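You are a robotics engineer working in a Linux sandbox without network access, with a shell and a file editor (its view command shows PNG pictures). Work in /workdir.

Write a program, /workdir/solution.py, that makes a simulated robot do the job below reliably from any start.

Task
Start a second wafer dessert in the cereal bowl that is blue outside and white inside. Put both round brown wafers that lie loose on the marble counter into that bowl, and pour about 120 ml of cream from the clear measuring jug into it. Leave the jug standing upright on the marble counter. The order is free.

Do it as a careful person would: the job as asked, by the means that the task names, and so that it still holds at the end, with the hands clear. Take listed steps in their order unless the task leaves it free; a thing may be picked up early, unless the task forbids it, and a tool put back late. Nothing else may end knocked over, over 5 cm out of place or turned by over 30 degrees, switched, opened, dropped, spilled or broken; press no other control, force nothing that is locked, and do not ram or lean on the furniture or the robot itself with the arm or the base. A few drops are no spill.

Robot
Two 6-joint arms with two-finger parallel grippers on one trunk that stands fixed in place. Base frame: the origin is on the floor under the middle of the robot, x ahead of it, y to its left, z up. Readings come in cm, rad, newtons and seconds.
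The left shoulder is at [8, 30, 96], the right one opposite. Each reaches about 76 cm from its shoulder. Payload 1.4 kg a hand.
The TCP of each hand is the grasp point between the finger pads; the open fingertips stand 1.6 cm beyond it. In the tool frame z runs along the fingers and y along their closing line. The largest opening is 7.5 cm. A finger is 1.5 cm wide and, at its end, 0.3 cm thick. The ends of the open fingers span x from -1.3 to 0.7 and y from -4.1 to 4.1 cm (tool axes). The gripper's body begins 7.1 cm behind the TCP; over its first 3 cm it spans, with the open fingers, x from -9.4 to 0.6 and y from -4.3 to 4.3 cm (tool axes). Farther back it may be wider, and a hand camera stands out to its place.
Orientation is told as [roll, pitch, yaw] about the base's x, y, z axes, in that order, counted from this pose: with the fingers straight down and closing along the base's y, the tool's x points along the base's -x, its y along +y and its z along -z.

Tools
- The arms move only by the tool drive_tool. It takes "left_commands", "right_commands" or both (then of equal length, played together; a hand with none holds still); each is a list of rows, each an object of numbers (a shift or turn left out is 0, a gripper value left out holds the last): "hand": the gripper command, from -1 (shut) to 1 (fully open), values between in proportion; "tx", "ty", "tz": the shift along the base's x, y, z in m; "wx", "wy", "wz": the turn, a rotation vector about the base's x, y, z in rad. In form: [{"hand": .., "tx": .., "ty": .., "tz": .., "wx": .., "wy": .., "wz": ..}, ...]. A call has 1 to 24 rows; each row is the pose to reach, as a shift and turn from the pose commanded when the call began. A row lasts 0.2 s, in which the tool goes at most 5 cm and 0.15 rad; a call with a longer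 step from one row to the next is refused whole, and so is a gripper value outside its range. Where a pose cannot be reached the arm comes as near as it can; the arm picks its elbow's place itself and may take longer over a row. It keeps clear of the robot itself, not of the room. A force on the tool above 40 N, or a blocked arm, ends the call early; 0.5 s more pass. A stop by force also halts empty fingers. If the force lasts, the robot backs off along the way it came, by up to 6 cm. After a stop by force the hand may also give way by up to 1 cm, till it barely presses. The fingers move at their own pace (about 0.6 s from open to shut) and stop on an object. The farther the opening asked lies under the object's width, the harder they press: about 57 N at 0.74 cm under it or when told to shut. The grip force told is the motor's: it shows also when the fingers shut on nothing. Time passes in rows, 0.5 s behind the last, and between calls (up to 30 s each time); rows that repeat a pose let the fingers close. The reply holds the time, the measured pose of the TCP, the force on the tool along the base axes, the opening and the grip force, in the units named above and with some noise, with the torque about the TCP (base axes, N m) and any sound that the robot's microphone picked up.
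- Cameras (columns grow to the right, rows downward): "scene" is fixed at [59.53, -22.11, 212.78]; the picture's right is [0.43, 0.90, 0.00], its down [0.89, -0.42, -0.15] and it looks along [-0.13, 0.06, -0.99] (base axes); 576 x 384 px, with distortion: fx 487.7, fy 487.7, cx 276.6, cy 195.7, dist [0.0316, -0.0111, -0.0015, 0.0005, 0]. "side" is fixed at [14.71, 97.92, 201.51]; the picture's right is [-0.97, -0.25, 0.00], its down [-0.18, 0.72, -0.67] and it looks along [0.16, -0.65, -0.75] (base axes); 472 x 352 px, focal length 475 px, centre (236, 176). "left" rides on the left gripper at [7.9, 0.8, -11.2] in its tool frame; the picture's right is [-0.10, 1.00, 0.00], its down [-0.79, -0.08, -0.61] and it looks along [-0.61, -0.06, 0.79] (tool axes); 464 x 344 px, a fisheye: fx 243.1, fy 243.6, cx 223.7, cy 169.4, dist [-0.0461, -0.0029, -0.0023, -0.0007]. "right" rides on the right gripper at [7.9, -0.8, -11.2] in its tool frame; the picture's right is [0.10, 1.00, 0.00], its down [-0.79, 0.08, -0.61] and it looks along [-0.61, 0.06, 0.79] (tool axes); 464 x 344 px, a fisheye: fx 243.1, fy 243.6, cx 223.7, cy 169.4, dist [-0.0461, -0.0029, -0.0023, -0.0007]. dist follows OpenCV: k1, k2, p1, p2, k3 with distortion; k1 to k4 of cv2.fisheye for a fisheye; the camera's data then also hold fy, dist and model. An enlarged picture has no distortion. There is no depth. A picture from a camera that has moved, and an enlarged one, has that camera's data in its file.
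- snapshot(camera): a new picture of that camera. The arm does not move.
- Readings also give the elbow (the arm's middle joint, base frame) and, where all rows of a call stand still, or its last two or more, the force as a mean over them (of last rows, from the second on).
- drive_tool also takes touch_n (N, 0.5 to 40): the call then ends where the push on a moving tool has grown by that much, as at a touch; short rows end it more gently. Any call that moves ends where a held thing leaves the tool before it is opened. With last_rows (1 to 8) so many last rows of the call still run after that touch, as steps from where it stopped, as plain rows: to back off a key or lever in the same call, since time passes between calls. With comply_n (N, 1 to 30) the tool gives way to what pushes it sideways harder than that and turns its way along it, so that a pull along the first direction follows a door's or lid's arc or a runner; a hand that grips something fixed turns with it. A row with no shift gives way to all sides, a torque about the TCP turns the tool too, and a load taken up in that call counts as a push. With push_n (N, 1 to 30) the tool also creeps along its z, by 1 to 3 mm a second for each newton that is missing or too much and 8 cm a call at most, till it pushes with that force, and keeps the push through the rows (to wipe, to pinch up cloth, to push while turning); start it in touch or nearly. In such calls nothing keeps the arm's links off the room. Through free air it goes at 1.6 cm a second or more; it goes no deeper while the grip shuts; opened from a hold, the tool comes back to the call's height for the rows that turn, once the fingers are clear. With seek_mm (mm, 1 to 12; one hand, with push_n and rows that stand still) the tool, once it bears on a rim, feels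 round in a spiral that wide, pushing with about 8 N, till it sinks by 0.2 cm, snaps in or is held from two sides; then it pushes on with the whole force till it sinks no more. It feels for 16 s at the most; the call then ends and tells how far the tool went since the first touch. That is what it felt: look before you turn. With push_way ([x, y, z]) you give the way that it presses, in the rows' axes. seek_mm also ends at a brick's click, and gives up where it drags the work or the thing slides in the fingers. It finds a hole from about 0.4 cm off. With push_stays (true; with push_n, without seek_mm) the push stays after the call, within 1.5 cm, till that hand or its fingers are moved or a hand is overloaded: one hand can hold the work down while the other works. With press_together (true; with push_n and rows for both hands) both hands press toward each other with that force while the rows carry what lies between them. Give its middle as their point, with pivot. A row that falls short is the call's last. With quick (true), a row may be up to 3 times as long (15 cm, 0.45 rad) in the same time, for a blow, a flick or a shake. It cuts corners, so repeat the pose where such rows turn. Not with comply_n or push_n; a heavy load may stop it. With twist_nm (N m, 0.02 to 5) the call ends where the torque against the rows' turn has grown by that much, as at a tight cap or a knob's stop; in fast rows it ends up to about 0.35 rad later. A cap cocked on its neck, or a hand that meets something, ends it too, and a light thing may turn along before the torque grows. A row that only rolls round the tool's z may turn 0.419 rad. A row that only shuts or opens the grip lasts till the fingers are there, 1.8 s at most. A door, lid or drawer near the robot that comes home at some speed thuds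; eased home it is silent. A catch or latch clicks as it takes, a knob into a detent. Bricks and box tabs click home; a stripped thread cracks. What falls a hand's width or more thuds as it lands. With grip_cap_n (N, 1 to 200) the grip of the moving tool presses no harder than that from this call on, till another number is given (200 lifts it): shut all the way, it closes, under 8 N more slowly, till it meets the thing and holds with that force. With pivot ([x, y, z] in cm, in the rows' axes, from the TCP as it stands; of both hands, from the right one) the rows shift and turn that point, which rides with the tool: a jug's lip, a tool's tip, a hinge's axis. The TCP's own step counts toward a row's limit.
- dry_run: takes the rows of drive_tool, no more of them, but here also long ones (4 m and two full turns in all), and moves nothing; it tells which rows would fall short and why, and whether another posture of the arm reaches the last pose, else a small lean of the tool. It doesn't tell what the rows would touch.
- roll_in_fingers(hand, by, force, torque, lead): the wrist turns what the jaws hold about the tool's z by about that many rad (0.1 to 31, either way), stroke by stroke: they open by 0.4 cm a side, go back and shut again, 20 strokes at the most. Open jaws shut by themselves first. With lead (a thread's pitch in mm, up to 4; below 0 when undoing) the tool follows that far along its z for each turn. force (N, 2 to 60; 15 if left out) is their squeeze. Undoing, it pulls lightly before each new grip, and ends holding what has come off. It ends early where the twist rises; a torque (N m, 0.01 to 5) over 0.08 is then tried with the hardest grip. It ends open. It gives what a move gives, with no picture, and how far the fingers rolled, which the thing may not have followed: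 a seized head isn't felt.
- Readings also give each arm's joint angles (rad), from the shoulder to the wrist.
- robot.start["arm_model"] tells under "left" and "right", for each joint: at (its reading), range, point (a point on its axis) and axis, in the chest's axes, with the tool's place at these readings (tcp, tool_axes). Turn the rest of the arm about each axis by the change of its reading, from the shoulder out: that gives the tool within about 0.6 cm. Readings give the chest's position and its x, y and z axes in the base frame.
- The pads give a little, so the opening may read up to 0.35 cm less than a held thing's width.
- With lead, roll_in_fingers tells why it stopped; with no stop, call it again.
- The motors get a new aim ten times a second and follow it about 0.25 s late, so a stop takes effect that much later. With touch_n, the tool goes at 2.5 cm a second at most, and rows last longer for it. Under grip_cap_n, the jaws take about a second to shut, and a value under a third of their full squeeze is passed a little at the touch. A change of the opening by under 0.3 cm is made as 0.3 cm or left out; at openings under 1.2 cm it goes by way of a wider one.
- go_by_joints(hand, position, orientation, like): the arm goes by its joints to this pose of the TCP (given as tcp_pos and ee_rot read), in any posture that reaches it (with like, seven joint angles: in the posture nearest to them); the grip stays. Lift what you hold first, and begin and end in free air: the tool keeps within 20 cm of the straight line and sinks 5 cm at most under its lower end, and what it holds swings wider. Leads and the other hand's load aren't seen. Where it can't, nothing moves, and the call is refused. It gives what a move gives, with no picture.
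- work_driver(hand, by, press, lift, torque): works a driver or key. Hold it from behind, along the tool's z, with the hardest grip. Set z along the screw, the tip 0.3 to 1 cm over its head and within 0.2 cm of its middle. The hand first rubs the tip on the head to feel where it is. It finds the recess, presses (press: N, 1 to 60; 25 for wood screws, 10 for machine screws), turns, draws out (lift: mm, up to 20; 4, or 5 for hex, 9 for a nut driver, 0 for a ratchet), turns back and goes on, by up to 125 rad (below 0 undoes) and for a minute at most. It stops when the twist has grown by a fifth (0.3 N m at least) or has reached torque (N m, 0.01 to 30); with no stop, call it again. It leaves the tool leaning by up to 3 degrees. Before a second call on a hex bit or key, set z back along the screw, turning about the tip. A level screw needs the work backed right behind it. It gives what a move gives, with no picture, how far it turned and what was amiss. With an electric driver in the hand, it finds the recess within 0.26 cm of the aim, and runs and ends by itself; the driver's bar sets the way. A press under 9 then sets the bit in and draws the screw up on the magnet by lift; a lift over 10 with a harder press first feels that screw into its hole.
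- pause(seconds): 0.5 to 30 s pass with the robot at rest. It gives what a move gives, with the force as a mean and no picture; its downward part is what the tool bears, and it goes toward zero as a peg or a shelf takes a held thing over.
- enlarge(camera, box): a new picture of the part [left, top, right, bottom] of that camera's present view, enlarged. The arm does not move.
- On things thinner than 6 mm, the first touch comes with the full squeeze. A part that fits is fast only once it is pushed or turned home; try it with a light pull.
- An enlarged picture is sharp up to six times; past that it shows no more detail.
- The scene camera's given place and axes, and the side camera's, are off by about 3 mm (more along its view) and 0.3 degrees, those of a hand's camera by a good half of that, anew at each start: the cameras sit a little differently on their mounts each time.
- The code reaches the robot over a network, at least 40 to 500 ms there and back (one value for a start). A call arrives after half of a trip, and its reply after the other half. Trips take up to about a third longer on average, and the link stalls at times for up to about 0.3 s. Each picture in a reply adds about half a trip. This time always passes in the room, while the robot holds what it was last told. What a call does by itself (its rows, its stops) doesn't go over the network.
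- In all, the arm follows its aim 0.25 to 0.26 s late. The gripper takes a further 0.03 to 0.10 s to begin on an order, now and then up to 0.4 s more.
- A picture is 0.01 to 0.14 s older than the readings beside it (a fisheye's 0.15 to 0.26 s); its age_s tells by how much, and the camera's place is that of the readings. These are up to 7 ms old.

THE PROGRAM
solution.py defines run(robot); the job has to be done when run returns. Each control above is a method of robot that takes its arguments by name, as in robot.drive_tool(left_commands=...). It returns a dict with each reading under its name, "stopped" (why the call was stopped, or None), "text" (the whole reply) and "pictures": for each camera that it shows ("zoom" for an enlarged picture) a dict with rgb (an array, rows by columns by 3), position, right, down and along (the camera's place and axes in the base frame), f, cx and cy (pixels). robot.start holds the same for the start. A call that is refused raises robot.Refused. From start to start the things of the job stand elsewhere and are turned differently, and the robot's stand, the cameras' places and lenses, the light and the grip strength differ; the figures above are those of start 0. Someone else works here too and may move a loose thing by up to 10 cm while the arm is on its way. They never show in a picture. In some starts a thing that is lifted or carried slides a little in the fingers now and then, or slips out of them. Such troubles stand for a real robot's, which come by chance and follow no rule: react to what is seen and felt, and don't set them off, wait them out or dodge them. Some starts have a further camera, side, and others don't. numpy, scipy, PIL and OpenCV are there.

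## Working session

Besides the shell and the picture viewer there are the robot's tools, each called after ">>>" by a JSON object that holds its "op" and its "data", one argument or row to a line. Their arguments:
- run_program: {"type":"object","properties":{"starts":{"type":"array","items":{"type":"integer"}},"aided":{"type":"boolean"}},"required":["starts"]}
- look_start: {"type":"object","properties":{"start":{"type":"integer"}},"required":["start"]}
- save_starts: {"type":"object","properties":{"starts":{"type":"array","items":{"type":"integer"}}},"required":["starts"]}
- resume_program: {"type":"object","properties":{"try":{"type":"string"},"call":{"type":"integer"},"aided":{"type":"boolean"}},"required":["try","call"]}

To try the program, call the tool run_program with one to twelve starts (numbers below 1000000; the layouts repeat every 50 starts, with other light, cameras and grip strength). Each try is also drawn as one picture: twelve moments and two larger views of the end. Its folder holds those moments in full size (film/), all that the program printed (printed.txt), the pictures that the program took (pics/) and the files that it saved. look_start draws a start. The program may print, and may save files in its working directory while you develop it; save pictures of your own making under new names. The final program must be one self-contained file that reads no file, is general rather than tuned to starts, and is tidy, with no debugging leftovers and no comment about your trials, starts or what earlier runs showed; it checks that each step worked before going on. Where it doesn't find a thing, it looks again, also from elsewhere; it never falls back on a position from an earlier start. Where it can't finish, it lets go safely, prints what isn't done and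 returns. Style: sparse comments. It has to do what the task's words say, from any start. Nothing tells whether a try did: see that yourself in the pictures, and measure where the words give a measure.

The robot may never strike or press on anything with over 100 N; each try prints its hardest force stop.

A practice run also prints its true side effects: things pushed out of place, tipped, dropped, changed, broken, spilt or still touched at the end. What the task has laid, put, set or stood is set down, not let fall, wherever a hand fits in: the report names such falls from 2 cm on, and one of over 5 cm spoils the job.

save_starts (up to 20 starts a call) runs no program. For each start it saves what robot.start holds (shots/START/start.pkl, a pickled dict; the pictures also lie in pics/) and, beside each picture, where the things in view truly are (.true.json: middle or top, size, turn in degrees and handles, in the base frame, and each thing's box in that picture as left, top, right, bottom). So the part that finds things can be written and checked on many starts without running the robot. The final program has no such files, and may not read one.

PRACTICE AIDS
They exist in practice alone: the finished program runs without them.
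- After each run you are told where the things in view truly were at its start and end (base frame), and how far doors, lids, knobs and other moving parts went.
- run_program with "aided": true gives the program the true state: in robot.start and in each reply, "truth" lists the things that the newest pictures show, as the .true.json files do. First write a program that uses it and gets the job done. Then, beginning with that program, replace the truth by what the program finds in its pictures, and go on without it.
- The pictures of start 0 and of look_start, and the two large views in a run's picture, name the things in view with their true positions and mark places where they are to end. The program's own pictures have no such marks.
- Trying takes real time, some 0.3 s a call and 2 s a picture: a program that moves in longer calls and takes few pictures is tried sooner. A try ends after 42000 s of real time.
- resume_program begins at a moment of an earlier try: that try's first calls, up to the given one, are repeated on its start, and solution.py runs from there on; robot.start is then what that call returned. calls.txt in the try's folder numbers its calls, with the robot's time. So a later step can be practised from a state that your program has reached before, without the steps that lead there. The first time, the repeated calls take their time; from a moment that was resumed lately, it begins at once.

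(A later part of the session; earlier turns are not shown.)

```bash
cd /workdir; cat src/a_geom.py src/b_things.py src/c_arm.py
```

```text
"""Puts the two loose wafers into the cereal bowl and pours 120 ml of cream over them."""
import re

import cv2
import numpy as np
from scipy import ndimage
from scipy.spatial import cKDTree
from scipy.spatial.transform import Rotation

# Lengths are in cm, volumes in ml, angles in rad.
COUNTER = 90.0
UP = np.array([0.0, 0.0, 1.0])
rad = np.radians
norm = np.linalg.norm


class Trouble(Exception):
    pass


def turn(v):
    return cv2.Rodrigues(np.asarray(v, float))[0]


def turn_of(R):
    return Rotation.from_matrix(R).as_rotvec()


def about_z(a):
    return turn([0, 0, a])


def heading(a):
    return np.array([np.cos(a), np.sin(a), 0.0])


def bearing(v):
    return np.arctan2(v[1], v[0])


def wrap(a):
    return (a + np.pi) % (2 * np.pi) - np.pi


def unit(v):
    return v / (norm(v, axis=-1, keepdims=True) + 1e-12)


def gap(a, b):
    return norm(np.asarray(a)[..., :2] - np.asarray(b)[..., :2], axis=-1)


def ring(r, z, a):
    return np.stack(np.broadcast_arrays(r * np.cos(a), r * np.sin(a), z), -1)


class Pose:
    def __init__(self, p=(0, 0, 0), R=np.eye(3)):
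        self.p, self.R = np.array(p, float), np.array(R, float)

    def __call__(self, points):
        return np.asarray(points, float) @ self.R.T + self.p

    def __mul__(self, other):
        return Pose(self(other.p), self.R @ other.R)

    def inverse(self):
        return Pose(-self.R.T @ self.p, self.R.T)

    def moved(self, shift=(0, 0, 0), rotation=(0, 0, 0)):
        return Pose(self.p + shift, turn(rotation) @ self.R)

    def plus(self, way):
        return self.moved(way[:3], way[3:])

    def way_to(self, other):
        """The shift and the turn that lead to other."""
        return np.r_[other.p - self.p, turn_of(other.R @ self.R.T)]

    def off(self, other):
        return norm(self.way_to(other).reshape(2, 3), axis=1)

    def toward(self, other, share):
        return self.plus(self.way_to(other) * share)

    @property
    def yaw(self):
        return bearing(self.R[:, 0])

    @property
    def lean(self):
        return np.arccos(np.clip(self.R[2, 2], -1, 1))


class View:
    """A picture with its camera."""

    def __init__(self, picture):
        self.rgb = np.asarray(picture["rgb"], np.float32)
        self.size = np.array(self.rgb.shape[1::-1])
        self.eye = np.array(picture["position"], float)
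        self.axes = np.array([picture["right"], picture["down"], picture["along"]], float)
        self.f = np.array([picture["f"], picture.get("fy", picture["f"])], float)
        self.centre = np.array([picture["cx"], picture["cy"]], float)
        self.dist = picture.get("dist")
        self.fisheye = picture.get("model") == "fisheye"
        self.layers = {}

    def _bend(self, xy):
        if self.dist is None:
            return xy
        k, r2 = self.dist, (xy ** 2).sum(-1, keepdims=True)
        if self.fisheye:
            r = np.sqrt(r2) + 1e-9
            t = np.arctan(r)
            return xy * t * (1 + k[0] * t ** 2 + k[1] * t ** 4 + k[2] * t ** 6 + k[3] * t ** 8) / r
        r2 = np.minimum(r2, 2.0)
        cross = 2 * xy[..., :1] * xy[..., 1:] * np.array([k[2], k[3]])
        return xy * (1 + k[0] * r2 + k[1] * r2 ** 2 + k[4] * r2 ** 3) + cross + (r2 + 2 * xy ** 2) * np.array([k[3], k[2]])

    def project(self, points):
        d = (np.asarray(points, float) - self.eye) @ self.axes.T
        return self._bend(d[..., :2] / np.maximum(d[..., 2:], 1e-3)) * self.f + self.centre

    def rays(self, pixels):
        bent = (np.asarray(pixels, float) - self.centre) / self.f
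        xy = bent.copy()
        for _ in range(0 if self.dist is None else 25):
            xy += (bent - self._bend(xy)) * (1 + (xy ** 2).sum(-1, keepdims=True) * self.fisheye) ** 0.7
        return unit(np.concatenate([xy, np.ones_like(xy[..., :1])], -1) @ self.axes)

    def on_level(self, pixels, z):
        d = self.rays(pixels)
        return self.eye + d * (z - self.eye[2]) / d[..., 2:]

    def shows(self, pixels, margin=2):
        return ((pixels >= margin) & (pixels < self.size - 1 - margin)).all(-1)

    def scale(self, point):
        """Pixels per cm about point."""
        across = np.cross(unit(point - self.eye), self.axes[:2])
        return norm(self.project(point + 0.1 * unit(across)) - self.project(point), axis=1).mean() / 0.1

    def layer(self, name, blur=0.8):
        if (name, blur) not in self.layers:
            r, g, b = np.log(cv2.GaussianBlur(self.rgb, (0, 0), 0.6) + 20).transpose(2, 0, 1)
            image = {"blue": b - r, "red": r - g - np.maximum(g - b, 0), "light": (r + g + b) / 3,
                     "colour": np.dstack([r, g, b])}[name]
            self.layers[name, blur] = cv2.GaussianBlur(image, (0, 0), blur)
        return self.layers[name, blur]


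def sample(image, pixels):
    grid = pixels.reshape(-1, pixels.shape[-2], 2).astype(np.float32)
    values = cv2.remap(image, grid[..., 0], grid[..., 1], cv2.INTER_LINEAR, borderMode=cv2.BORDER_REPLICATE)
    return values.reshape(pixels.shape[:-1] + image.shape[2:])


class Edge:
    """Points of a thing's outline, with what the picture shows across it."""

    def __init__(self, points, along, outward, layer, kind, full, width=0.0):
        self.points, self.along, self.outward = points, along, outward
        self.layer, self.kind, self.full, self.width = layer, kind, full, width

    def in_view(self, view, pose):
        pixels = view.project(pose(self.points))
        t = unit(view.project(pose(self.points + 0.05 * self.along)) - pixels)
        normals = np.stack([t[:, 1], -t[:, 0]], -1)
        out = view.project(pose(self.points + 0.05 * self.outward)) - pixels
        return pixels, normals * np.sign((normals * out).sum(-1, keepdims=True) + 1e-12)

    def response(self, view, pixels, normals, step):
        """From 0 to about 1: how much each pixel looks like this edge."""
        image = view.layer(self.layer, round(3 * step) / 5)
        inner, outer = sample(image, pixels - step * normals), sample(image, pixels + step * normals)
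        if self.kind == "change":
            value = norm(outer - inner, axis=-1)
        elif self.kind in ("rise", "fall"):
            value = (outer - inner) * (1 if self.kind == "rise" else -1)
        else:
            inner, outer = sample(image, pixels - 2 * step * normals), sample(image, pixels + 2 * step * normals)
            middle = sample(image, pixels)
            ridge, valley = middle - np.maximum(inner, outer), np.minimum(inner, outer) - middle
            value = {"ridge": ridge, "valley": valley, "line": np.maximum(ridge, valley)}[self.kind]
        value = np.maximum(value, 0) * view.shows(pixels)
        return value / (value + self.full)


def likely_poses(view, outline, pose, span, swings):
    """Poses shifted across the line of sight, or swung about the eye, whose outlines lie well on the picture."""
    edges, score = outline(pose.inverse()(view.eye)), 0
    middle = pose(np.vstack([edge.points for edge in edges]).mean(0))
    scale = view.scale(middle)
    step = max(1.0, span * scale / 20)
    axis = np.arange(-span * scale, span * scale + 0.1, step)
    shifts = np.stack(np.meshgrid(axis, axis), -1)
    for edge in edges:
        pixels, normals = edge.in_view(view, pose)
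        response = edge.response(view, pixels + shifts[:, :, None], normals, max(step, edge.width * scale))
        score = score + response.sum(-1) / max(len(pixels), 1)
    top = score == ndimage.maximum_filter(score, 5)
    rays, sight = view.rays(view.project(middle) + shifts[top][np.argsort(-score[top])[:3]]), middle - view.eye
    return [Pose(view.eye + ray * norm(sight), turn(swing * np.cross(unit(sight), ray))) * pose.moved(-middle)
            for ray in rays for swing in swings]


def fit(view, outline, prior, spread, search):
    """Finds a thing's outline near prior. Gives the pose and each edge's share of matched points."""
    deeper = 0.45 * min(search, spread[2]) * unit(prior.p - view.eye)
    ways, swings = ((-1, 0, 1), (0, 1)) if norm(deeper) > 0.5 else ((0,), (0,))
    starts = [prior] + [pose for way in ways for pose in likely_poses(view, outline, prior.moved(way * deeper), search, swings)]
    return max((refine(view, outline, prior, spread, start) for start in starts), key=lambda found: sum(found[1]))


def refine(view, outline, prior, spread, pose, spans=(0.6, 0.45, 0.45, 0.3, 0.2, 0.15)):
    spread = np.asarray(spread, float)
    scale = view.scale(pose(np.vstack([edge.points for edge in outline(pose.inverse()(view.eye))]).mean(0)))
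    for span in spans:
        reach = max(3.0, span * scale)
        offsets = np.linspace(-reach, reach, 41)
        found = []
        for edge in outline(pose.inverse()(view.eye)):
            pixels, normals = edge.in_view(view, pose)
            step = max(1.0, reach / 10, edge.width * scale)
            score = edge.response(view, pixels[:, None] + offsets[:, None] * normals[:, None], normals[:, None], step)
            score = ndimage.gaussian_filter1d(score, 1.0, axis=1) * (1 - 0.3 * (offsets / reach) ** 2)
            at = offsets[score.argmax(1)]
            found.append((edge.points, pixels + at[:, None] * normals, normals, score.max(1)))
        points, targets, normals, strength = (np.concatenate(part) for part in zip(*found))

        def misses(p):
            return ((view.project(p(points)) - targets) * normals).sum(-1)

        noise = max(0.8, reach / 4)
        for _ in range(4):
            miss = misses(pose)
            slope = np.stack([(misses(pose.plus(d)) - miss) / 1e-3 for d in np.eye(6) * 1e-3], -1)
            weight = strength ** 2 / (1 + (miss / noise) ** 2) ** 2 / noise ** 2
            pose = pose.plus(np.linalg.solve(slope.T * weight @ slope + np.diag(spread ** -2.0),
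                                             -slope.T @ (weight * miss) - prior.way_to(pose) / spread ** 2))
    good = (np.abs(misses(pose)) < max(1.5, 0.1 * scale)) & (strength > 0.3)
    return pose, [part.mean() if len(part) else 0.0 for part in np.split(good, np.cumsum([len(f[0]) for f in found])[:-1])]


def circle(r, z, angles, *look):
    return Edge(ring(r, z, angles), ring(1, 0, angles + np.pi / 2), ring(1, 0, angles), *look)


def flanks(radii, heights, eye, *look):
    """The silhouette of a round body seen from eye."""
    slope = np.gradient(radii, heights)
    facing = (radii + slope * (eye[2] - heights)) / norm(eye[:2])
    seen = np.abs(facing) < 1
    a = bearing(eye) + np.r_[np.arccos(facing[seen]), -np.arccos(facing[seen])]
    r, z, s = (np.tile(v[seen], 2) for v in (radii, heights, slope))
    points, outward = ring(r, z, a), unit(ring(1, -s, a))
    return Edge(points, unit(np.cross(outward, points - eye)), outward, *look)


# Shapes, as heights and radii over each thing's foot. The jug's x axis points to its handle.
BOWL_RIM = 6.8
BOWL_OUTSIDE = ([0, 0.8, 1.5, 2.5, 3.5, 4.5, 5.5, 6.5, 6.8], [3.4, 3.6, 4.6, 5.7, 6.4, 6.9, 7.2, 7.4, 7.45])
BOWL_INSIDE = ([0.75, 0.95, 1.5, 2.5, 3.13, 4.12, 5.5, 6.8], [3.0, 3.42, 4.15, 5.25, 5.75, 6.33, 6.85, 7.1])
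JUG_RIM = 14.42
JUG_OUTSIDE = ([0, JUG_RIM], [5.02, 5.97])
JUG_INSIDE = ([0.35, JUG_RIM], [4.84, 5.77])
JUG_MARKS = np.array([2.0, 3.6, 5.13, 6.62, 8.04, 9.42, 10.74, 12.03])
JUG_LIP = np.array([-7.1, 0, JUG_RIM])
JUG_BAR = 9.45
WAFER = ([0.0, 0.15, 0.3, 0.45, 0.6, 0.7, 0.8], [1.42, 1.42, 1.33, 1.15, 0.88, 0.62, 0.0])
AROUND = np.linspace(-np.pi, np.pi, 72, endpoint=False)
PLACES = np.stack(np.meshgrid(np.arange(28, 82, 0.5), np.arange(-52, 48, 0.5), [COUNTER], indexing="ij"), -1)[:, :, 0]
STANDING = [2, 2, 1e-3, 1e-4, 1e-4, 1e-3]
FROM_HAND = [2, 2, 2, 0.07, 0.07, 1e-3]


def radius(shape, z):
    return np.interp(z, *shape)


def content(shape, level):
    z = np.linspace(shape[0][0], max(level, shape[0][0]), 60)
    return np.pi * np.mean(radius(shape, z) ** 2) * (z[-1] - z[0])


def shell(shape):
    return np.vstack([ring(radius(shape, z), z, AROUND[::2]) for z in np.linspace(0, shape[0][-1], 14)])


def jug_rim(a):
    return ring(5.88 + 1.21 * np.exp(-(wrap(a - np.pi) / 0.31) ** 2), JUG_RIM, a)


BOWL_BODY = np.vstack([shell(BOWL_OUTSIDE), shell(BOWL_INSIDE)])
JUG_HANDLE = np.array([(x, y, z) for y in (-0.7, 0.7) for x, z in
                       [(9.45, z) for z in np.arange(3.5, 13)] + [(x, 13.4) for x in np.arange(6, 10)]])
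JUG_BODY = np.vstack([shell(JUG_OUTSIDE), jug_rim(AROUND), JUG_HANDLE])


def facing(eye, half):
    return bearing(eye) + np.linspace(-half, half, 30)


def bowl_from_above(eye):
    return [circle(7.33, BOWL_RIM, AROUND, "blue", "rise", 0.06)]


def bowl_from_aside(eye):
    z, near = np.arange(1, 6.6, 0.25), facing(eye, 1.3)
    return [circle(7.3, BOWL_RIM, near, "blue", "rise", 0.1),
            circle(7.3, BOWL_RIM, near + np.pi, "colour", "change", 0.1),
            flanks(radius(BOWL_OUTSIDE, z), z, eye, "blue", "fall", 0.1)]


def jug_from_above(eye):
    a = np.r_[AROUND, np.pi + np.linspace(-0.5, 0.5, 24)]
    along = unit(jug_rim(a + 0.01) - jug_rim(a))
    return [Edge(jug_rim(a), along, ring(1, 0, a), "light", "valley", 0.06)]


def jug_top(eye):
    z, rim = np.linspace(5, 14, 16), jug_from_above(eye)[0]
    return [Edge(rim.points, rim.along, rim.outward, "light", "line", 0.06),
            flanks(radius(JUG_OUTSIDE, z), z, eye, "colour", "change", 0.1)]


def wafer_outline(eye):
    z, near = np.linspace(0.05, 0.78, 25), facing(eye, 1.4)
    return [circle(1.42, 0.05, near, "blue", "rise", 0.15), flanks(radius(WAFER, z), z, eye, "blue", "rise", 0.15)]


def at_places(view, image, points):
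    pixels = view.project(PLACES.reshape(-1, 1, 3) + points)
    return (sample(image.astype(np.float32), pixels) * view.shows(pixels)).mean(-1).reshape(PLACES.shape[:2])


def edge_at_places(view, edge):
    points = PLACES.reshape(-1, 1, 3) + edge.points
    pixels = view.project(points)
    normals = unit(view.project(points + 0.05 * edge.outward) - pixels)
    return edge.response(view, pixels, normals, 1.0).mean(-1).reshape(PLACES.shape[:2])


def peaks(score, least, most=3):
    score = ndimage.gaussian_filter(score, 0.5)
    top = (score == ndimage.maximum_filter(score, 7)) & (score > least)
    return PLACES[top][np.argsort(-score[top])[:most]]


def tints(view):
    """The picture's log colours against those of the marble."""
    colour = view.layer("colour", 0.3)
    pixels = view.project(PLACES[30:70:2, ::2].reshape(-1, 3))
    return (colour - np.median(sample(colour, pixels[view.shows(pixels)][None])[0], 0)).transpose(2, 0, 1)


def bowl_candidates(view):
    r, g, b = tints(view)
    white = (np.abs(r - b) < 0.35) & (g > -0.5)
    inside = np.vstack([ring(k, BOWL_RIM, AROUND[::4]) for k in (2.5, 4.5, 6.3)])
    return peaks(edge_at_places(view, bowl_from_above(None)[0]) * at_places(view, white, inside) ** 2, 0.2)


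def jug_candidates(view):
    return peaks(edge_at_places(view, circle(5.88, JUG_RIM, AROUND, "light", "valley", 0.05)), 0.15)


def wafer_candidates(view):
    r, g, b = tints(view)
    brown = np.minimum(r - g, g - b) > 0.14
    inside = np.vstack([ring(k, 0.4, AROUND[::9]) for k in (0.4, 0.9)])
< truncated lines 373-464 >
...).mean(-1)
    best = np.unravel_index(score.argmax(), score.shape)[0]
    weight = np.maximum(score - 0.8 * score.max(), 1e-9) * (np.abs(lifts - lifts[best]) < 0.25)[:, None]
    middle = middle + np.average(lifts, weights=weight.sum(1)) * up
    up = unit(up + np.average(leans, axis=0, weights=weight.sum(0)))
    return up, cream_volume(up, middle @ up), score.max()


def standing_volume(view, jug):
    """The cream in the upright jug, seen from well above its surface."""
    top = min(jug.inverse()(view.eye)[2] - 1.5, 8.0)
    return gauge(view, jug, UP, content(JUG_INSIDE, (top + 1) / 2), (top - 1) / 2, 0.02)[1:]


def bowl_level(view, bowl):
    """The height of the cream's outermost edge on the bowl's wall, and how well it shows."""
    levels, a = np.arange(0.8, 5.2, 0.02), np.linspace(0, 2 * np.pi, 120, endpoint=False)[:, None]
    pixels, outer = (view.project(bowl(ring(radius(BOWL_INSIDE, levels) + more, levels, a))) for more in (0, 0.05))
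    response = Edge(None, None, None, "light", "fall", 0.05).response(view, pixels, unit(outer - pixels), 1.2)
    score = ndimage.gaussian_filter1d(response.mean(0), 2.0)
    score -= np.median(score)
    i = np.flatnonzero((score == ndimage.maximum_filter1d(score, 15)) & (score >= 0.7 * score.max()))[-1]
    return levels[i], score[i]


def brown_in_bowl(view, bowl):
    """The places in the bowl, 0.2 cm apart, that wafers cover."""
    cells = np.stack(np.meshgrid(*[np.arange(-6.4, 6.5, 0.2)] * 2, [1.5]), -1).reshape(-1, 3)
    cells = cells[gap(cells, [0, 0]) < 6.4]
    blue = sample(view.layer("blue"), view.project(bowl(cells))[None])[0]
    return cells[blue < np.median(blue) - 0.2]


def fit_bowl(view, place):
    bowl, (rim,) = fit(view, bowl_from_above, Pose(place), STANDING, search=2.0)
    across = sample(view.layer("blue", 0.3), view.project(bowl(ring(np.arange(6.8, 8.2, 0.05), BOWL_RIM, AROUND[:, None]))))
    blue = np.mean(across.max(1) - np.maximum(across[:, 0], np.minimum(across[:, -1], 0.3)) > 0.08)
    return bowl, min(rim, 2 * blue)


def fit_jug(view, place):
    place = fit(view, lambda eye: [circle(5.88, JUG_RIM, AROUND, "light", "valley", 0.06)], Pose(place), STANDING, 2.0)[0].p
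    rim = jug_from_above(None)[0]
    turned = [Pose(place, about_z(a)) for a in AROUND]
    scores = [rim.response(view, *(part[None] for part in rim.in_view(view, pose)), 2.0).sum() for pose in turned]
    jug = turned[np.argmax(scores)]
    jug, (share,) = refine(view, jug_from_above, jug, STANDING[:5] + [0.06], jug, (0.4, 0.3, 0.2, 0.15))
    return jug, share


def tipped(azimuth, tilt):
    return about_z(azimuth + np.pi) @ turn([0, -tilt, 0])


def brimming_tilt(volume):
    """The tilt at which the jug holds just that much."""
    tilts = rad(np.arange(88, 10, -4))
    return np.interp(volume, [cream_volume(up, JUG_LIP @ up) for up in (tipped(0, a)[2] for a in tilts)], tilts)


DOWN = np.diag([-1.0, 1.0, -1.0])
HAND_CAMERA = (7.9, 0, -11.2)
ELBOW_STRAIGHT = 0.45
JOINT_MARGIN = 0.07
SHOULDER_PLAY = 0.038
ROW_KEYS = ("tx", "ty", "tz", "wx", "wy", "wz")


def aim(azimuth, pitch):
    """Fingers that lean by pitch from straight down toward azimuth, and close level."""
    return about_z(azimuth) @ turn([0, -pitch, 0]) @ DOWN


def backed(pose, distance):
    return pose.moved(-distance * pose.R[:, 2])


def line(a, b, step=2.0, swing=0.08):
    n = max(1, int(np.ceil((a.off(b) / (step, swing)).max())))
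    return [a.toward(b, (i + 1) / n) for i in range(n)]


def hand_balls(opening):
    """The hand as balls (x, y, z, radius) in the tool's frame."""
    finger = [(-0.4, 0.15, 1.0, 0.1), (-0.8, 0.4, -1.5, 0.7), (-0.8, 0.8, -4, 1.2), (-3.5, 0.8, -4.5, 1.3),
              (-0.9, 1.0, -6.3, 1.5), (-4.4, 1.0, -6.5, 1.5), (-8, 1.0, -6.8, 1.5)]
    balls = [(x, side * (opening / 2 + y), z, r) for x, y, z, r in finger for side in (-1, 1)]
    balls += [(x, y, -8.9, 2.0) for x in (-1.2, -4.4, -7.6) for y in (-2.5, 0, 2.5)]
    balls += [(-4.4, 0, -13, 3.5), (-9.5, 0, -12, 2.5), (-4.4, 0, -18, 4.5), (-4.4, 0, -24, 5.5),
              (1, 0, -13, 1.0), (4.5, 0, -12, 1.0), (*HAND_CAMERA, 1.8)]
    return np.array(balls)


def hand_at(poses, opening):
    balls = hand_balls(opening)
    return np.array([pose(balls[:, :3]) for pose in poses]), balls[:, 3]


def clearance(poses, opening, things):
    """For each pose, the room between the hand and the points of things or the counter."""
    points, radii = hand_at(poses, opening)
    room = points[..., 2] - COUNTER + 2.0 * (radii < 1.25) * (hand_balls(opening)[:, 2] > -5)
    if len(things):
        room = np.minimum(room, cKDTree(things).query(points, distance_upper_bound=12)[0])
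    return (room - radii).min(1)


class Chain:
    """An arm's kinematics, for many poses at once."""

    def __init__(self, model, chest):
        self.live = norm(model["axis"], axis=1) > 0.5
        self.rest, self.limits, points, axes = (np.array(model[k], float)[self.live] for k in ("at", "range", "point", "axis"))
        self.points, self.axes = points + chest, unit(axes)
        self.limits[2, 0] = ELBOW_STRAIGHT
        self.limits += [JOINT_MARGIN, -JOINT_MARGIN]
        self.tool = Pose(np.array(model["tcp"]) + chest, Rotation.from_matrix(np.transpose(model["tool_axes"])).as_matrix())

    def forward(self, joints):
        R, t = np.tile(np.eye(3), (len(joints), 1, 1)), np.zeros((len(joints), 3))
        places, axes = [], []
        for axis, point, angle in zip(self.axes, self.points, (joints - self.rest).T):
            places.append(R @ point + t)
            axes.append(R @ axis)
            R = R @ Rotation.from_rotvec(angle[:, None] * axis).as_matrix()
            t = places[-1] - R @ point
        return R @ self.tool.p + t, R @ self.tool.R, np.stack(places, 1), np.stack(axes, 1)

    def poses(self, joints):
        return [Pose(p, R) for p, R in zip(*self.forward(joints)[:2])]

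    def solve(self, poses):
        """The joints for each pose, and their slack to the limits (below 0 where it is out of reach)."""
        goal_p, goal_R = np.array([pose.p for pose in poses]), np.array([pose.R for pose in poses])
        joints = np.tile(self.rest, (len(poses), 1))
        for _ in range(22):
            p, R, places, axes = self.forward(joints)
            miss = np.c_[(goal_p - p) / 20, turn_of(goal_R @ R.transpose(0, 2, 1))]
            slope = np.concatenate([np.cross(axes, p[:, None] - places) / 20, axes], -1)
            pull = (slope @ miss[..., None])[..., 0]
            slope *= ~((joints <= self.limits[:, 0]) & (pull < 0) | (joints >= self.limits[:, 1]) & (pull > 0))[..., None]
            damping = (1e-3 + 0.5 * norm(miss, axis=1))[:, None, None] * np.eye(6)
            step = np.linalg.solve(slope @ slope.transpose(0, 2, 1) + damping, slope @ miss[..., None])[..., 0]
            step *= np.minimum(1, 0.4 / (np.abs(step).max(1, keepdims=True) + 1e-9))
            joints = np.clip(joints + step, *self.limits.T)
        slack = np.minimum(joints - self.limits[:, 0], self.limits[:, 1] - joints).min(1)
        return joints, slack - 5 * norm(miss, axis=1)

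    def sweep(self, a, b):
        """Poses along an even motion of the joints, short enough for rows."""
        trial = self.poses(np.linspace(a, b, 11))
        longest = np.max([x.off(y) for x, y in zip(trial, trial[1:])], 0)
        return self.poses(np.linspace(a, b, 2 + int(10 * (longest / (3.0, 0.11)).max())))[1:]


class Arm:
    def __init__(self, rig, side):
        self.rig, self.side, self.sign = rig, side, 1 if side == "left" else -1
        start = rig.robot.start
        self.chain = Chain(start["arm_model"][side], np.array(start["chest position"]))
        self.aimed = self.pose

    def read(self, name):
        return np.array(self.rig.state[f"{self.side}_{name}"], float)

    @property
    def pose(self):
        return Pose(self.read("tcp_pos"), Rotation.from_euler("xyz", self.read("ee_rot")).as_matrix() @ DOWN)

    @property
    def joints(self):
        return self.read("joint angles")[self.chain.live]

    @property
    def width(self):
        return float(self.read("width"))

    @property
    def lead(self):
        """How far the command lies ahead of the soft arm."""
        return self.pose.way_to(self.aimed)

    def command(self, poses, opening=None, **options):
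        """Drives through these commanded poses. Tells whether the arm could reach them all."""
        for i in range(0, len(poses), 24):
            lead, batch = self.lead, poses[i:i + 24]
            rows = [dict(zip(ROW_KEYS, (self.aimed.way_to(pose) / [100, 100, 100, 1, 1, 1]).tolist())) for pose in batch]
            for row in rows if opening is not None else []:
                row["hand"] = float(np.clip(opening / 3.75 - 1, -1, 1))
            reply = self.rig.call("drive_tool", **{self.side + "_commands": rows}, **options)
            if reply["stopped"]:
                self.aimed = self.pose.plus(0.4 * lead)
                raise Trouble(f"the move {reply['stopped'].split(';')[0]}")
            short = re.search(r"\(row (\d+):.*? short by ([\d.]+) cm and ([\d.]+) rad", reply["text"])
            if short:
                row, *lack = map(float, short.groups())
                last, wanted = ([self.aimed] + batch)[int(row) - 1:int(row) + 1]
                self.aimed = wanted.toward(last, min(1, max(np.array(lack) / np.add(last.off(wanted), [0.01, 0.02]))))
                return False
            self.aimed = batch[-1]
        return True

    def shifted(self, change):
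        """The way that the tool goes with this change of the joints."""
        here, there = self.chain.poses(np.array([self.joints, self.joints + change]))
        return here.way_to(there)

    def follow(self, poses, start=None, **options):
        """Drives along poses that begin at start, with the command's present lead."""
        lead = (start or self.pose).way_to(self.aimed)
        poses = [pose.plus(lead) for pose in poses]
        if lead[2] > 2.5:
            # The loaded shoulder needs a push to rise. Left on at the call's end, that push may count as a block.
            shoulder = self.chain.solve([self.aimed] + poses)[0][:, 1]
            push = self.shifted([0, min(0, shoulder[-1] - shoulder.min() - SHOULDER_PLAY), 0, 0, 0, 0])
            shares = [0.5] + [1] * len(poses) + [1, 0.7, 0.35, 0]
            if push[2] > 0.3:
                poses = [pose.plus(push * share) for pose, share in zip([self.aimed] + poses + poses[-1:] * 4, shares)]
        return self.command(poses, **options)

    def creep(self, way):
        """A small move of the loaded arm in which the shoulder doesn't rise."""
        change = np.diff(self.chain.solve([self.pose, self.pose.plus(way)])[0], axis=0)[0]
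        way = way + self.shifted(min(change[1], 0) * np.array([0, -1, 1, 0, 0, 0]))
        self.command(line(self.aimed, self.aimed.plus(way), 0.3, 0.012))

    def glide(self, *goals, step=2.0, swing=0.08):
        return self.follow([pose for a, b in zip((self.pose,) + goals, goals) for pose in line(a, b, step, swing)])

    def settle(self, goal, near, tries=3, step=1.0):
        for _ in range(tries):
            if np.all(self.pose.off(goal) < (near, 0.03)):
                break
            self.glide(goal, step=step, swing=0.05)
        if self.pose.off(goal)[0] > near + 1.5:
            raise Trouble(f"the {self.side} hand doesn't get to its place")

    def grip(self, opening, **options):
        self.command([self.aimed] * 3, opening, **options)

    def route(self, goal, things, opening):
        here, routes = self.pose, []
        ends = clearance([here, goal], opening, things)
        for up, down in ((0, 0), (6, 0), (0, 6), (6, 6), (12, 12), (20, 20)):
            stops = [backed(end, rise / 2).moved(UP * rise * 0.7) for end, rise in ((here, up), (goal, down)) if rise]
            joints = [self.joints, *self.chain.solve(stops + [goal])[0]]
            poses = [pose for a, b in zip(joints, joints[1:]) for pose in self.chain.sweep(a, b)]
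            from_ends = np.array([[norm(pose.p - end.p) for end in (here, goal)] for pose in poses])
            needed = np.minimum(3.0, (ends - 0.5 + 0.2 * from_ends).min(1))
            routes.append((min(0, (clearance(poses, opening, things) - needed).min()), -len(poses), poses))
        lack, _, poses = max(routes, key=lambda route: route[:2])
        if lack < -1.5:
            raise Trouble(f"the {self.side} hand has no free way")
        return poses

    def travel(self, goal, things, opening=None):
        """Goes by the joints to goal, over the things."""
        for _ in range(4):
            poses = self.route(goal, things, max(self.width, opening or 0))
            self.follow(poses, self.chain.poses(self.joints[None])[0], opening=opening)
            if np.all(self.pose.off(poses[-1]) < (3.5, 0.2)):
                return
        raise Trouble(f"the {self.side} hand doesn't get to its place")


class Rig:
    """The robot with its latest readings, its arms and its cameras."""

    def __init__(self, robot):
        self.robot, self.state = robot, dict(robot.start)
        self.arms = {side: Arm(self, side) for side in ("left", "right")}
        self.seen = {name: View(picture) for name, picture in robot.start["pictures"].items()}
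        self.mounts = {side: arm.pose.inverse() * Pose(self.seen[side].eye, self.seen[side].axes.T)
                       for side, arm in self.arms.items()}

    def call(self, name, **arguments):
        try:
            reply = getattr(self.robot, name)(**arguments)
        except self.robot.Refused as refusal:
            raise Trouble(f"{name} was refused: {refusal}")
        self.state.update(reply)
        return reply

    def look(self, camera):
        return View(self.call("snapshot", camera=camera)["pictures"][camera])

    def close_look(self, camera, points, margin):
        """An enlarged picture of these points and of what lies within margin of them."""
        lens = self.seen[camera]
        if camera in self.arms:
            place = self.arms[camera].pose * self.mounts[camera]
            lens.eye, lens.axes = place.p, place.R.T
        d = (np.atleast_2d(points) - lens.eye) @ lens.axes.T
        depth = np.maximum(d[:, 2:], 1.0)
        window = np.clip([((d[:, :2] - margin) / depth).min(0), ((d[:, :2] + margin) / depth).max(0)], -2, 2)
        widest = np.abs(window).max(0)
        widest *= min(1, 1.95 / norm(widest))
        (x0, y0), (x1, y1) = np.clip(window, -widest, widest)
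        corners = lens.project(lens.eye + np.array([[[x, y, 1] for x in (x0, x1)] for y in (y0, y1)]) @ lens.axes)
        low = np.maximum([corners[:, 0, 0].max(), corners[0, :, 1].max()], 0)
        high = np.minimum([corners[:, 1, 0].min(), corners[1, :, 1].min()], lens.size)
        if (high - low).min() < 16:
            return self.look(camera)
        return View(self.call("enlarge", camera=camera, box=[int(round(v)) for v in (*low, *high)])["pictures"]["zoom"])
```

```bash
cd /workdir; sed -n 110,212p src/b_things.py; cat src/d_scene.py src/e_wafer.py
```

```text
def wafer_candidates(view):
    r, g, b = tints(view)
    brown = np.minimum(r - g, g - b) > 0.14
    inside = np.vstack([ring(k, 0.4, AROUND[::9]) for k in (0.4, 0.9)])
    beside = np.vstack([ring(k, 0.4, AROUND[::4]) for k in (2.3, 3.0)])
    return peaks(at_places(view, brown, inside) - 2 * at_places(view, r - b > 0.3, beside), 0.4, 6)


def on_jug(places, outward, *look):
    """An edge on the jug's wall, from azimuths in degrees, heights, and outward ways as (round, up)."""
    (a, z), (sideways, upward) = np.transpose(places), np.transpose(outward)
    tangent = ring(1, 0, rad(a) + np.pi / 2)
    return Edge(ring(radius(JUG_OUTSIDE, z), z, rad(a)), upward[:, None] * tangent + sideways[:, None] * UP,
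                sideways[:, None] * tangent + upward[:, None] * UP, *look)


def jug_scale():
    """The red marks, their numbers, and the ends of both."""
    marks, numbers, ends = [], [], []
    for i, z in enumerate(JUG_MARKS):
        marks += [((a, z), (0, 1)) for a in np.arange(-109, -94 if i % 2 else -101, 2.5)]
        if i % 2:
            numbers += [((a, z), (0, 1)) for a in np.linspace(-88.5, -79, 5)]
            ends += [((-67 if i == 7 else -77, z + dz), (1, 0)) for dz in np.linspace(-0.12, 0.12, 5)]
        else:
            ends += [((-100.7, z), (1, 0))] * 2
    return [on_jug(*zip(*marks), "red", "ridge", 0.04, 0.05), on_jug(*zip(*numbers), "red", "ridge", 0.04, 0.28),
            on_jug(*zip(*ends), "red", "fall", 0.04, 0.2)]


def jug_from_aside(eye):
    z, low = np.linspace(3, 13.5, 10), np.linspace(0.5, 2.2, 8)
    return jug_scale() + [circle(4.85, 0.35, facing(eye, 1.1), "light", "fall", 0.1),
                          flanks(radius(JUG_INSIDE, low), low, eye, "colour", "change", 0.1),
                          flanks(radius(JUG_OUTSIDE, z), z, eye, "colour", "change", 0.2)]


def jug_in_hand(eye):
    z = np.linspace(0.5, 9.5, 16)
    return jug_scale() + [circle(5.0, 0.03, facing(eye, 1.1), "colour", "change", 0.1),
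                          flanks(radius(JUG_OUTSIDE, z), z, eye, "colour", "change", 0.1)]


def cavity():
    z = np.arange(0.4, JUG_RIM, 0.1)
    r, a = np.sqrt((np.arange(400) + 0.5) / 400), np.arange(400) * 2.39996
    wall = radius(JUG_INSIDE, z)[:, None]
    return ring(wall * r, z[:, None], a + 7 * z[:, None]).reshape(-1, 3), np.repeat(np.pi * wall ** 2 * 0.1 / 400, 400)


JUG_CELLS, JUG_CELL_SIZES = cavity()


def cream_volume(up, height):
    """What the jug holds under the plane at height along up, in the jug's frame."""
    return JUG_CELL_SIZES @ np.clip((height - JUG_CELLS @ up) / 0.2 + 0.5, 0, 1)


def cream_height(up, volume):
    heights = JUG_CELLS @ up
    order = np.argsort(heights)
    return np.interp(volume, np.cumsum(JUG_CELL_SIZES[order]), heights[order])


def shore(up, height):
    """Points where that plane meets the jug's wall and floor, and how they move as it rises."""
    a = np.linspace(0, 2 * np.pi, 1440, endpoint=False)
    rising = ring(0.066, 1, a)
    points = ring(4.817, 0, a)
    points += rising * ((height - points @ up) / (rising @ up))[:, None]
    dry = points[:, 2] < JUG_INSIDE[0][0]
    points[dry] = ring(JUG_INSIDE[1][0], JUG_INSIDE[0][0], a[dry])
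    rising[dry] = up * [1, 1, 0]
    rising /= (rising @ up)[:, None]
    points += rising * (height - points @ up)[:, None]
    run = np.r_[0, np.cumsum(norm(np.diff(points, axis=0), axis=1))]
    even = np.searchsorted(run, np.linspace(0, run[-1], 150, endpoint=False))
    return points[even], rising[even]


def gauge(view, jug, up, volume, span, lean):
    """The cream's surface within span and lean of the given one: its normal, the volume, and how well it shows."""
    points, rising = shore(up, cream_height(up, volume))
    along = unit(np.roll(points, 1, 0) - np.roll(points, -1, 0))
    low = points[:, 2] < 8.5
    edge = Edge(points[low], along[low], rising[low], "colour", "change", 0.08)
    middle = edge.points.mean(0)
    rises = np.arange(-1, 1, 0.04 / (span + 9 * lean + 0.3)) * (span + 9 * lean + 0.3)
    pixels = view.project(jug(edge.points[:, None] + rises[:, None] * edge.outward[:, None]))
    response = edge.response(view, pixels, edge.in_view(view, jug)[1][:, None], max(1.2, 0.07 * view.scale(jug(middle))))
    response -= ndimage.uniform_filter1d(response, 25, axis=1)
    side, grid = unit(np.cross(up, [0, 1, 0])), np.arange(-lean, lean + 1e-6, 0.01)
    leans = (grid[:, None, None] * side + grid[:, None] * np.cross(up, side)).reshape(-1, 3)
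    lifts = np.arange(-span, span + 1e-6, 0.04)
    at = (lifts[:, None, None] - leans @ (edge.points - middle).T - rises[0]) / 0.04
    score = sample(response, np.stack(np.broadcast_arrays(at, np.arange(len(edge.points))), -1)).mean(-1)
    best = np.unravel_index(score.argmax(), score.shape)[0]
    weight = np.maximum(score - 0.8 * score.max(), 1e-9) * (np.abs(lifts - lifts[best]) < 0.25)[:, None]
    middle = middle + np.average(lifts, weights=weight.sum(1)) * up
    up = unit(up + np.average(leans, axis=0, weights=weight.sum(0)))
    return up, cream_volume(up, middle @ up), score.max()



def apart(points, others):
    return cKDTree(others).query(points)[0].min()


class Scene:
    """Where the things stand, and the hands' ways among them."""

    def __init__(self, rig):
        self.rig, self.arms = rig, list(rig.arms.values())
        self.bowl = self.jug = None
        self.wafers, self.brown, self.cream = [], np.zeros((0, 3)), np.nan

    def things(self):
        bodies = ((self.bowl, BOWL_BODY), (self.jug, JUG_BODY))
        return np.vstack([np.zeros((0, 3))] + [pose(body) for pose, body in bodies if pose])

    def merits(self, arm, paths, opening, things=None):
        """How well each path suits the arm, by its slack in the joints and its room."""
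        poses = [pose for path in paths for pose in path]
        slack = arm.chain.solve(poses)[1].reshape(len(paths), -1).min(1)
        room = clearance(poses, opening, self.things() if things is None else things).reshape(len(paths), -1).min(1)
        return np.where((slack > 0.0) & (room > 0.3), 6 * np.minimum(slack, 0.28) + 1.5 * np.minimum(room, 2.0), -np.inf)

    def park(self, arm):
        goal = Pose([26, 42 * arm.sign, 110], aim(0.3 * arm.sign, rad(30)))
        if arm.pose.off(goal)[0] > 5:
            arm.travel(goal, self.things())

    def cameras(self):
        """The scene camera, then others, each brought to where it overlooks the counter."""
        yield from (name for name in ("scene", "side") if name in self.rig.seen)
        for arm in self.arms:
            arm.travel(Pose([40, 14 * arm.sign, 116], aim(0, rad(12))), self.things(), 7.5)
            yield arm.side
            self.park(arm)

    def locate(self, camera, view, candidates, measure):
        for place in candidates(view):
            close = self.rig.close_look(camera, place + 8 * UP, 11)
            pose, share = measure(close, place)
            note("locate", camera, measure.__name__, pose.p, np.degrees(pose.yaw), share)
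            if share > 0.4:
                return pose, close
        return None, None

    def find_bowl(self, camera="scene", view=None):
        bowl, close = self.locate(camera, view or self.rig.look(camera), bowl_candidates, fit_bowl)
        if bowl:
            self.bowl = Pose(bowl.p)
            self.brown, (level, sure) = brown_in_bowl(close, self.bowl), bowl_level(close, self.bowl)
            # Cream at rest climbs the wall a little.
            self.cream = content(BOWL_INSIDE, level - 0.26) if sure > 0.2 else np.nan
            note("calm", level, sure)
        return bool(bowl)

    @property
    def wafers_in_bowl(self):
        return len(self.brown) * 0.2 ** 2 / (np.pi * WAFER[1][0] ** 2)

    def survey(self, wafers_due):
        """Finds the bowl, the jug and, if any are due, loose wafers."""
        for arm in self.arms:
            self.park(arm)
        has_bowl, jug, self.wafers = False, None, []
        for camera in self.cameras():
            view = self.rig.look(camera)
            has_bowl = has_bowl or self.find_bowl(camera, view)
            jug = jug or self.locate(camera, view, jug_candidates, fit_jug)[0]
            self.jug = jug or self.jug
            self.wafers = self.wafers or list(wafer_candidates(view))
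            if has_bowl and jug:
                self.wafers = [place for place in self.wafers if gap(place, self.bowl.p) > 6.5]
                if self.wafers or not wafers_due or self.wafers_in_bowl > 1.6:
                    break
        for arm in self.arms:
            self.park(arm)
        note("survey", self.wafers, self.wafers_in_bowl)
        if not (has_bowl and jug):
            raise Trouble("the upright jug isn't found" if has_bowl else "the bowl isn't found")

    def sight(self, arm, outline, expected, spread, search):
        """A thing's pose among the arm's own readings, each edge's share that shows, and the hand camera's view."""
        eye = (arm.pose * self.rig.mounts[arm.side]).p
        points = np.vstack([edge.points for edge in outline(expected.inverse()(eye))])
        view = self.rig.close_look(arm.side, expected(points), search + 0.5)
        pose, shares = fit(view, outline, expected, spread, search)
        note("sight", outline.__name__, pose.p, pose.p - expected.p, np.degrees(turn_of(pose.R @ expected.R.T)), np.array(shares))
        return pose, shares, view


FINGERTIP = np.array([0.6, 0, 1.6])
WAFER_OPENING = 4.8
RELEASE_OPENING = 3.8
WAFER_GRIP = 5


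def pinch(point, azimuth, pitch):
    """The hand with the low corners of its fingertips at the two sides of a wafer on point."""
    R = aim(azimuth, pitch)
    return Pose(point - R @ FINGERTIP - 0.08 * heading(azimuth), R)


def above(hand, height):
    back = backed(hand, 0.7 * height)
    return back.moved((height + hand.p[2] - back.p[2]) * UP)


def over_rim(hand):
    back = backed(hand, 4.0)
    return back.moved((BOWL_RIM + 3.2 - back.p[2]) * UP)


class WaferMove:
    """Lays one wafer into the bowl."""

    def __init__(self, scene, place):
        self.scene, self.wafer = scene, Pose(place)
        options = [(azimuth, pitch) for azimuth in rad(np.arange(-90, 91, 10)) for pitch in rad(np.r_[25:46:5, 48, 51])]
        paths = [[above(pinch(place, *option), height) for height in (0, 3, 6)] for option in options]
        plans = []
        for arm in scene.arms:
            merits = scene.merits(arm, paths, WAFER_OPENING) - [4 * abs(pitch - rad(33)) for _, pitch in options]
            azimuth, pitch = options[merits.argmax()]
            if merits.max() > -np.inf:
                merit, release = self.plan_release(arm, pitch)
                plans.append((merits.max() + merit, arm, azimuth, pitch, release))
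        note("plan", [(p[0], p[1].side, *np.degrees(p[2:4])) for p in plans])
        if all(plan[0] == -np.inf for plan in plans):
            raise Trouble("no hand can take the wafer to the bowl")
        _, self.arm, self.azimuth, self.pitch, self.release = max(plans, key=lambda plan: plan[0])
        self.hand = pinch(np.zeros(3), self.azimuth, self.pitch)

    def plan_release(self, arm, held_pitch):
        """The merit and the pose, in the bowl's frame, of the best way to lay the wafer on a free spot."""
        hands, costs = [], []
        for azimuth in rad(np.arange(-90, 91, 15)):
            for ahead, aside in ((-1.6, 0), (1.0, -1.5), (1.0, 1.5), (2.4, 0)):
                spot = about_z(azimuth) @ [ahead, aside, BOWL_INSIDE[0][0]]
                taken = np.sum(gap(self.scene.brown, spot) < 1.4) > 10
                for pitch in rad(np.arange(20, 71, 5)):
                    for drop in (0.4, 0.9, 1.4, 2.0, 3.0):
                        drop = max(drop, 0.8 * taken + 0.3, 1.4 * abs(np.sin(pitch - held_pitch)) + 0.2)
                        hands.append(pinch(spot + drop * UP, azimuth, pitch))
                        costs.append(1.5 * drop + 2 * (drop > 1.5) + 2 * (drop > 2.5) + taken)
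        paths = [[self.scene.bowl * hand, self.scene.bowl * over_rim(hand)] for hand in hands]
        merits = self.scene.merits(arm, paths, RELEASE_OPENING) - costs
        return merits.max(), hands[merits.argmax()]

    def held(self):
        return 1.9 < self.arm.width < 3.3

    def sight(self, spread, search):
        self.wafer, shares, _ = self.scene.sight(self.arm, wafer_outline, self.wafer, spread, search)
        if np.mean(shares) < 0.4:
            raise Trouble("the wafer isn't where it was seen")

    def touch_down(self):
        """Sets the fingertips on the counter again and again, till they stand at the wafer's middle."""
        arm = self.arm
        arm.settle((self.wafer * self.hand).moved(0.8 * UP - 0.15 * heading(self.azimuth)), 0.2)
        hover = arm.aimed
        for tolerance in (0.12, 0.14, 0.17, 0.2, 0.3):
            stops = [arm.aimed] + [hover.moved(height * UP) for height in (1.0, -2.6, -1.9)]
            if not arm.command([pose for a, b in zip(stops, stops[1:]) for pose in line(a, b, 0.6)]):
                break
            self.sight([2, 2, 2, 0.02, 0.02, 1e-3], 0.8)
            ahead, aside, up = ((self.wafer * self.hand).p - arm.pose.p) @ about_z(self.azimuth)
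            # A wafer that seems to lie over the fingertips has been judged too near.
            ahead += 0.5 * up
            note("miss", ahead, aside, up, arm.lead)
            if abs(ahead) < tolerance and abs(aside) < 0.55:
                return
            hover = hover.moved(about_z(self.azimuth) @ [ahead, aside, 0])
        raise Trouble("the fingertips don't get to the wafer's middle")

    def pick(self):
        arm, hand = self.arm, self.hand
        arm.travel(self.wafer * above(hand, 6), self.scene.things(), WAFER_OPENING)
        for height, near, search in ((6, 0.8, 3.0), (2, 0.25, 1.0)):
            arm.settle(self.wafer * above(hand, height), near)
            self.sight(FROM_HAND, search)
        self.touch_down()
        arm.grip(0, grip_cap_n=WAFER_GRIP)
        note("shut", arm.width, arm.read("finger_force"))
        if self.held():
            arm.glide(arm.pose.moved(2.5 * UP), (self.wafer * above(hand, 3)).moved(2 * UP), step=0.8)
        if not self.held():
            raise Trouble("the wafer isn't held")

    def reach_bowl(self):
        """Brings the wafer over the bowl. Gives the bowl as the hand sees it, or None."""
        bowl = self.scene.bowl
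        self.arm.travel(bowl * over_rim(self.release), self.scene.things())
        for search in (3.5, 1.0):
            bowl, shares, _ = self.scene.sight(self.arm, bowl_from_aside, bowl, FROM_HAND, search)
            if np.mean(shares) < 0.55 or gap(bowl.p, self.scene.bowl.p) > 4:
                return None
            if search > 1:
                self.arm.settle(bowl * over_rim(self.release), 0.4)
        return bowl

    def lay(self):
        arm = self.arm
        for _ in range(3):
            bowl = self.reach_bowl()
            if bowl:
                break
            arm.travel(self.wafer * above(self.hand, 10), self.scene.things())
            self.scene.find_bowl()
            merit, self.release = self.plan_release(arm, self.pitch)
            if merit == -np.inf:
                break
        if not bowl:
            raise Trouble("the bowl isn't where the hand can reach into it")
        goal = bowl * self.release
        arm.settle(goal.moved(1.8 * UP), 0.3, tries=2)
        arm.settle(goal, 0.3, tries=2, step=0.5)
        note("low", arm.pose.p - goal.p, arm.width, self.release(FINGERTIP), np.degrees(np.arccos(-goal.R[2, 2])))
        if not self.held():
            raise Trouble("the wafer has slipped out")
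        arm.grip(RELEASE_OPENING)
        arm.glide(arm.pose.moved(2 * UP), bowl * over_rim(self.release), step=1.2)

    def lay_back(self):
        self.arm.travel(self.wafer * above(self.hand, 3), self.scene.things())
        self.arm.settle(self.wafer * self.hand, 0.4, step=0.5)

    def run(self):
        try:
            self.pick()
            self.lay()
        except Trouble:
            if self.held():
                self.lay_back()
            self.arm.grip(WAFER_OPENING)
            self.arm.glide(above(self.arm.pose, 5))
            raise
```

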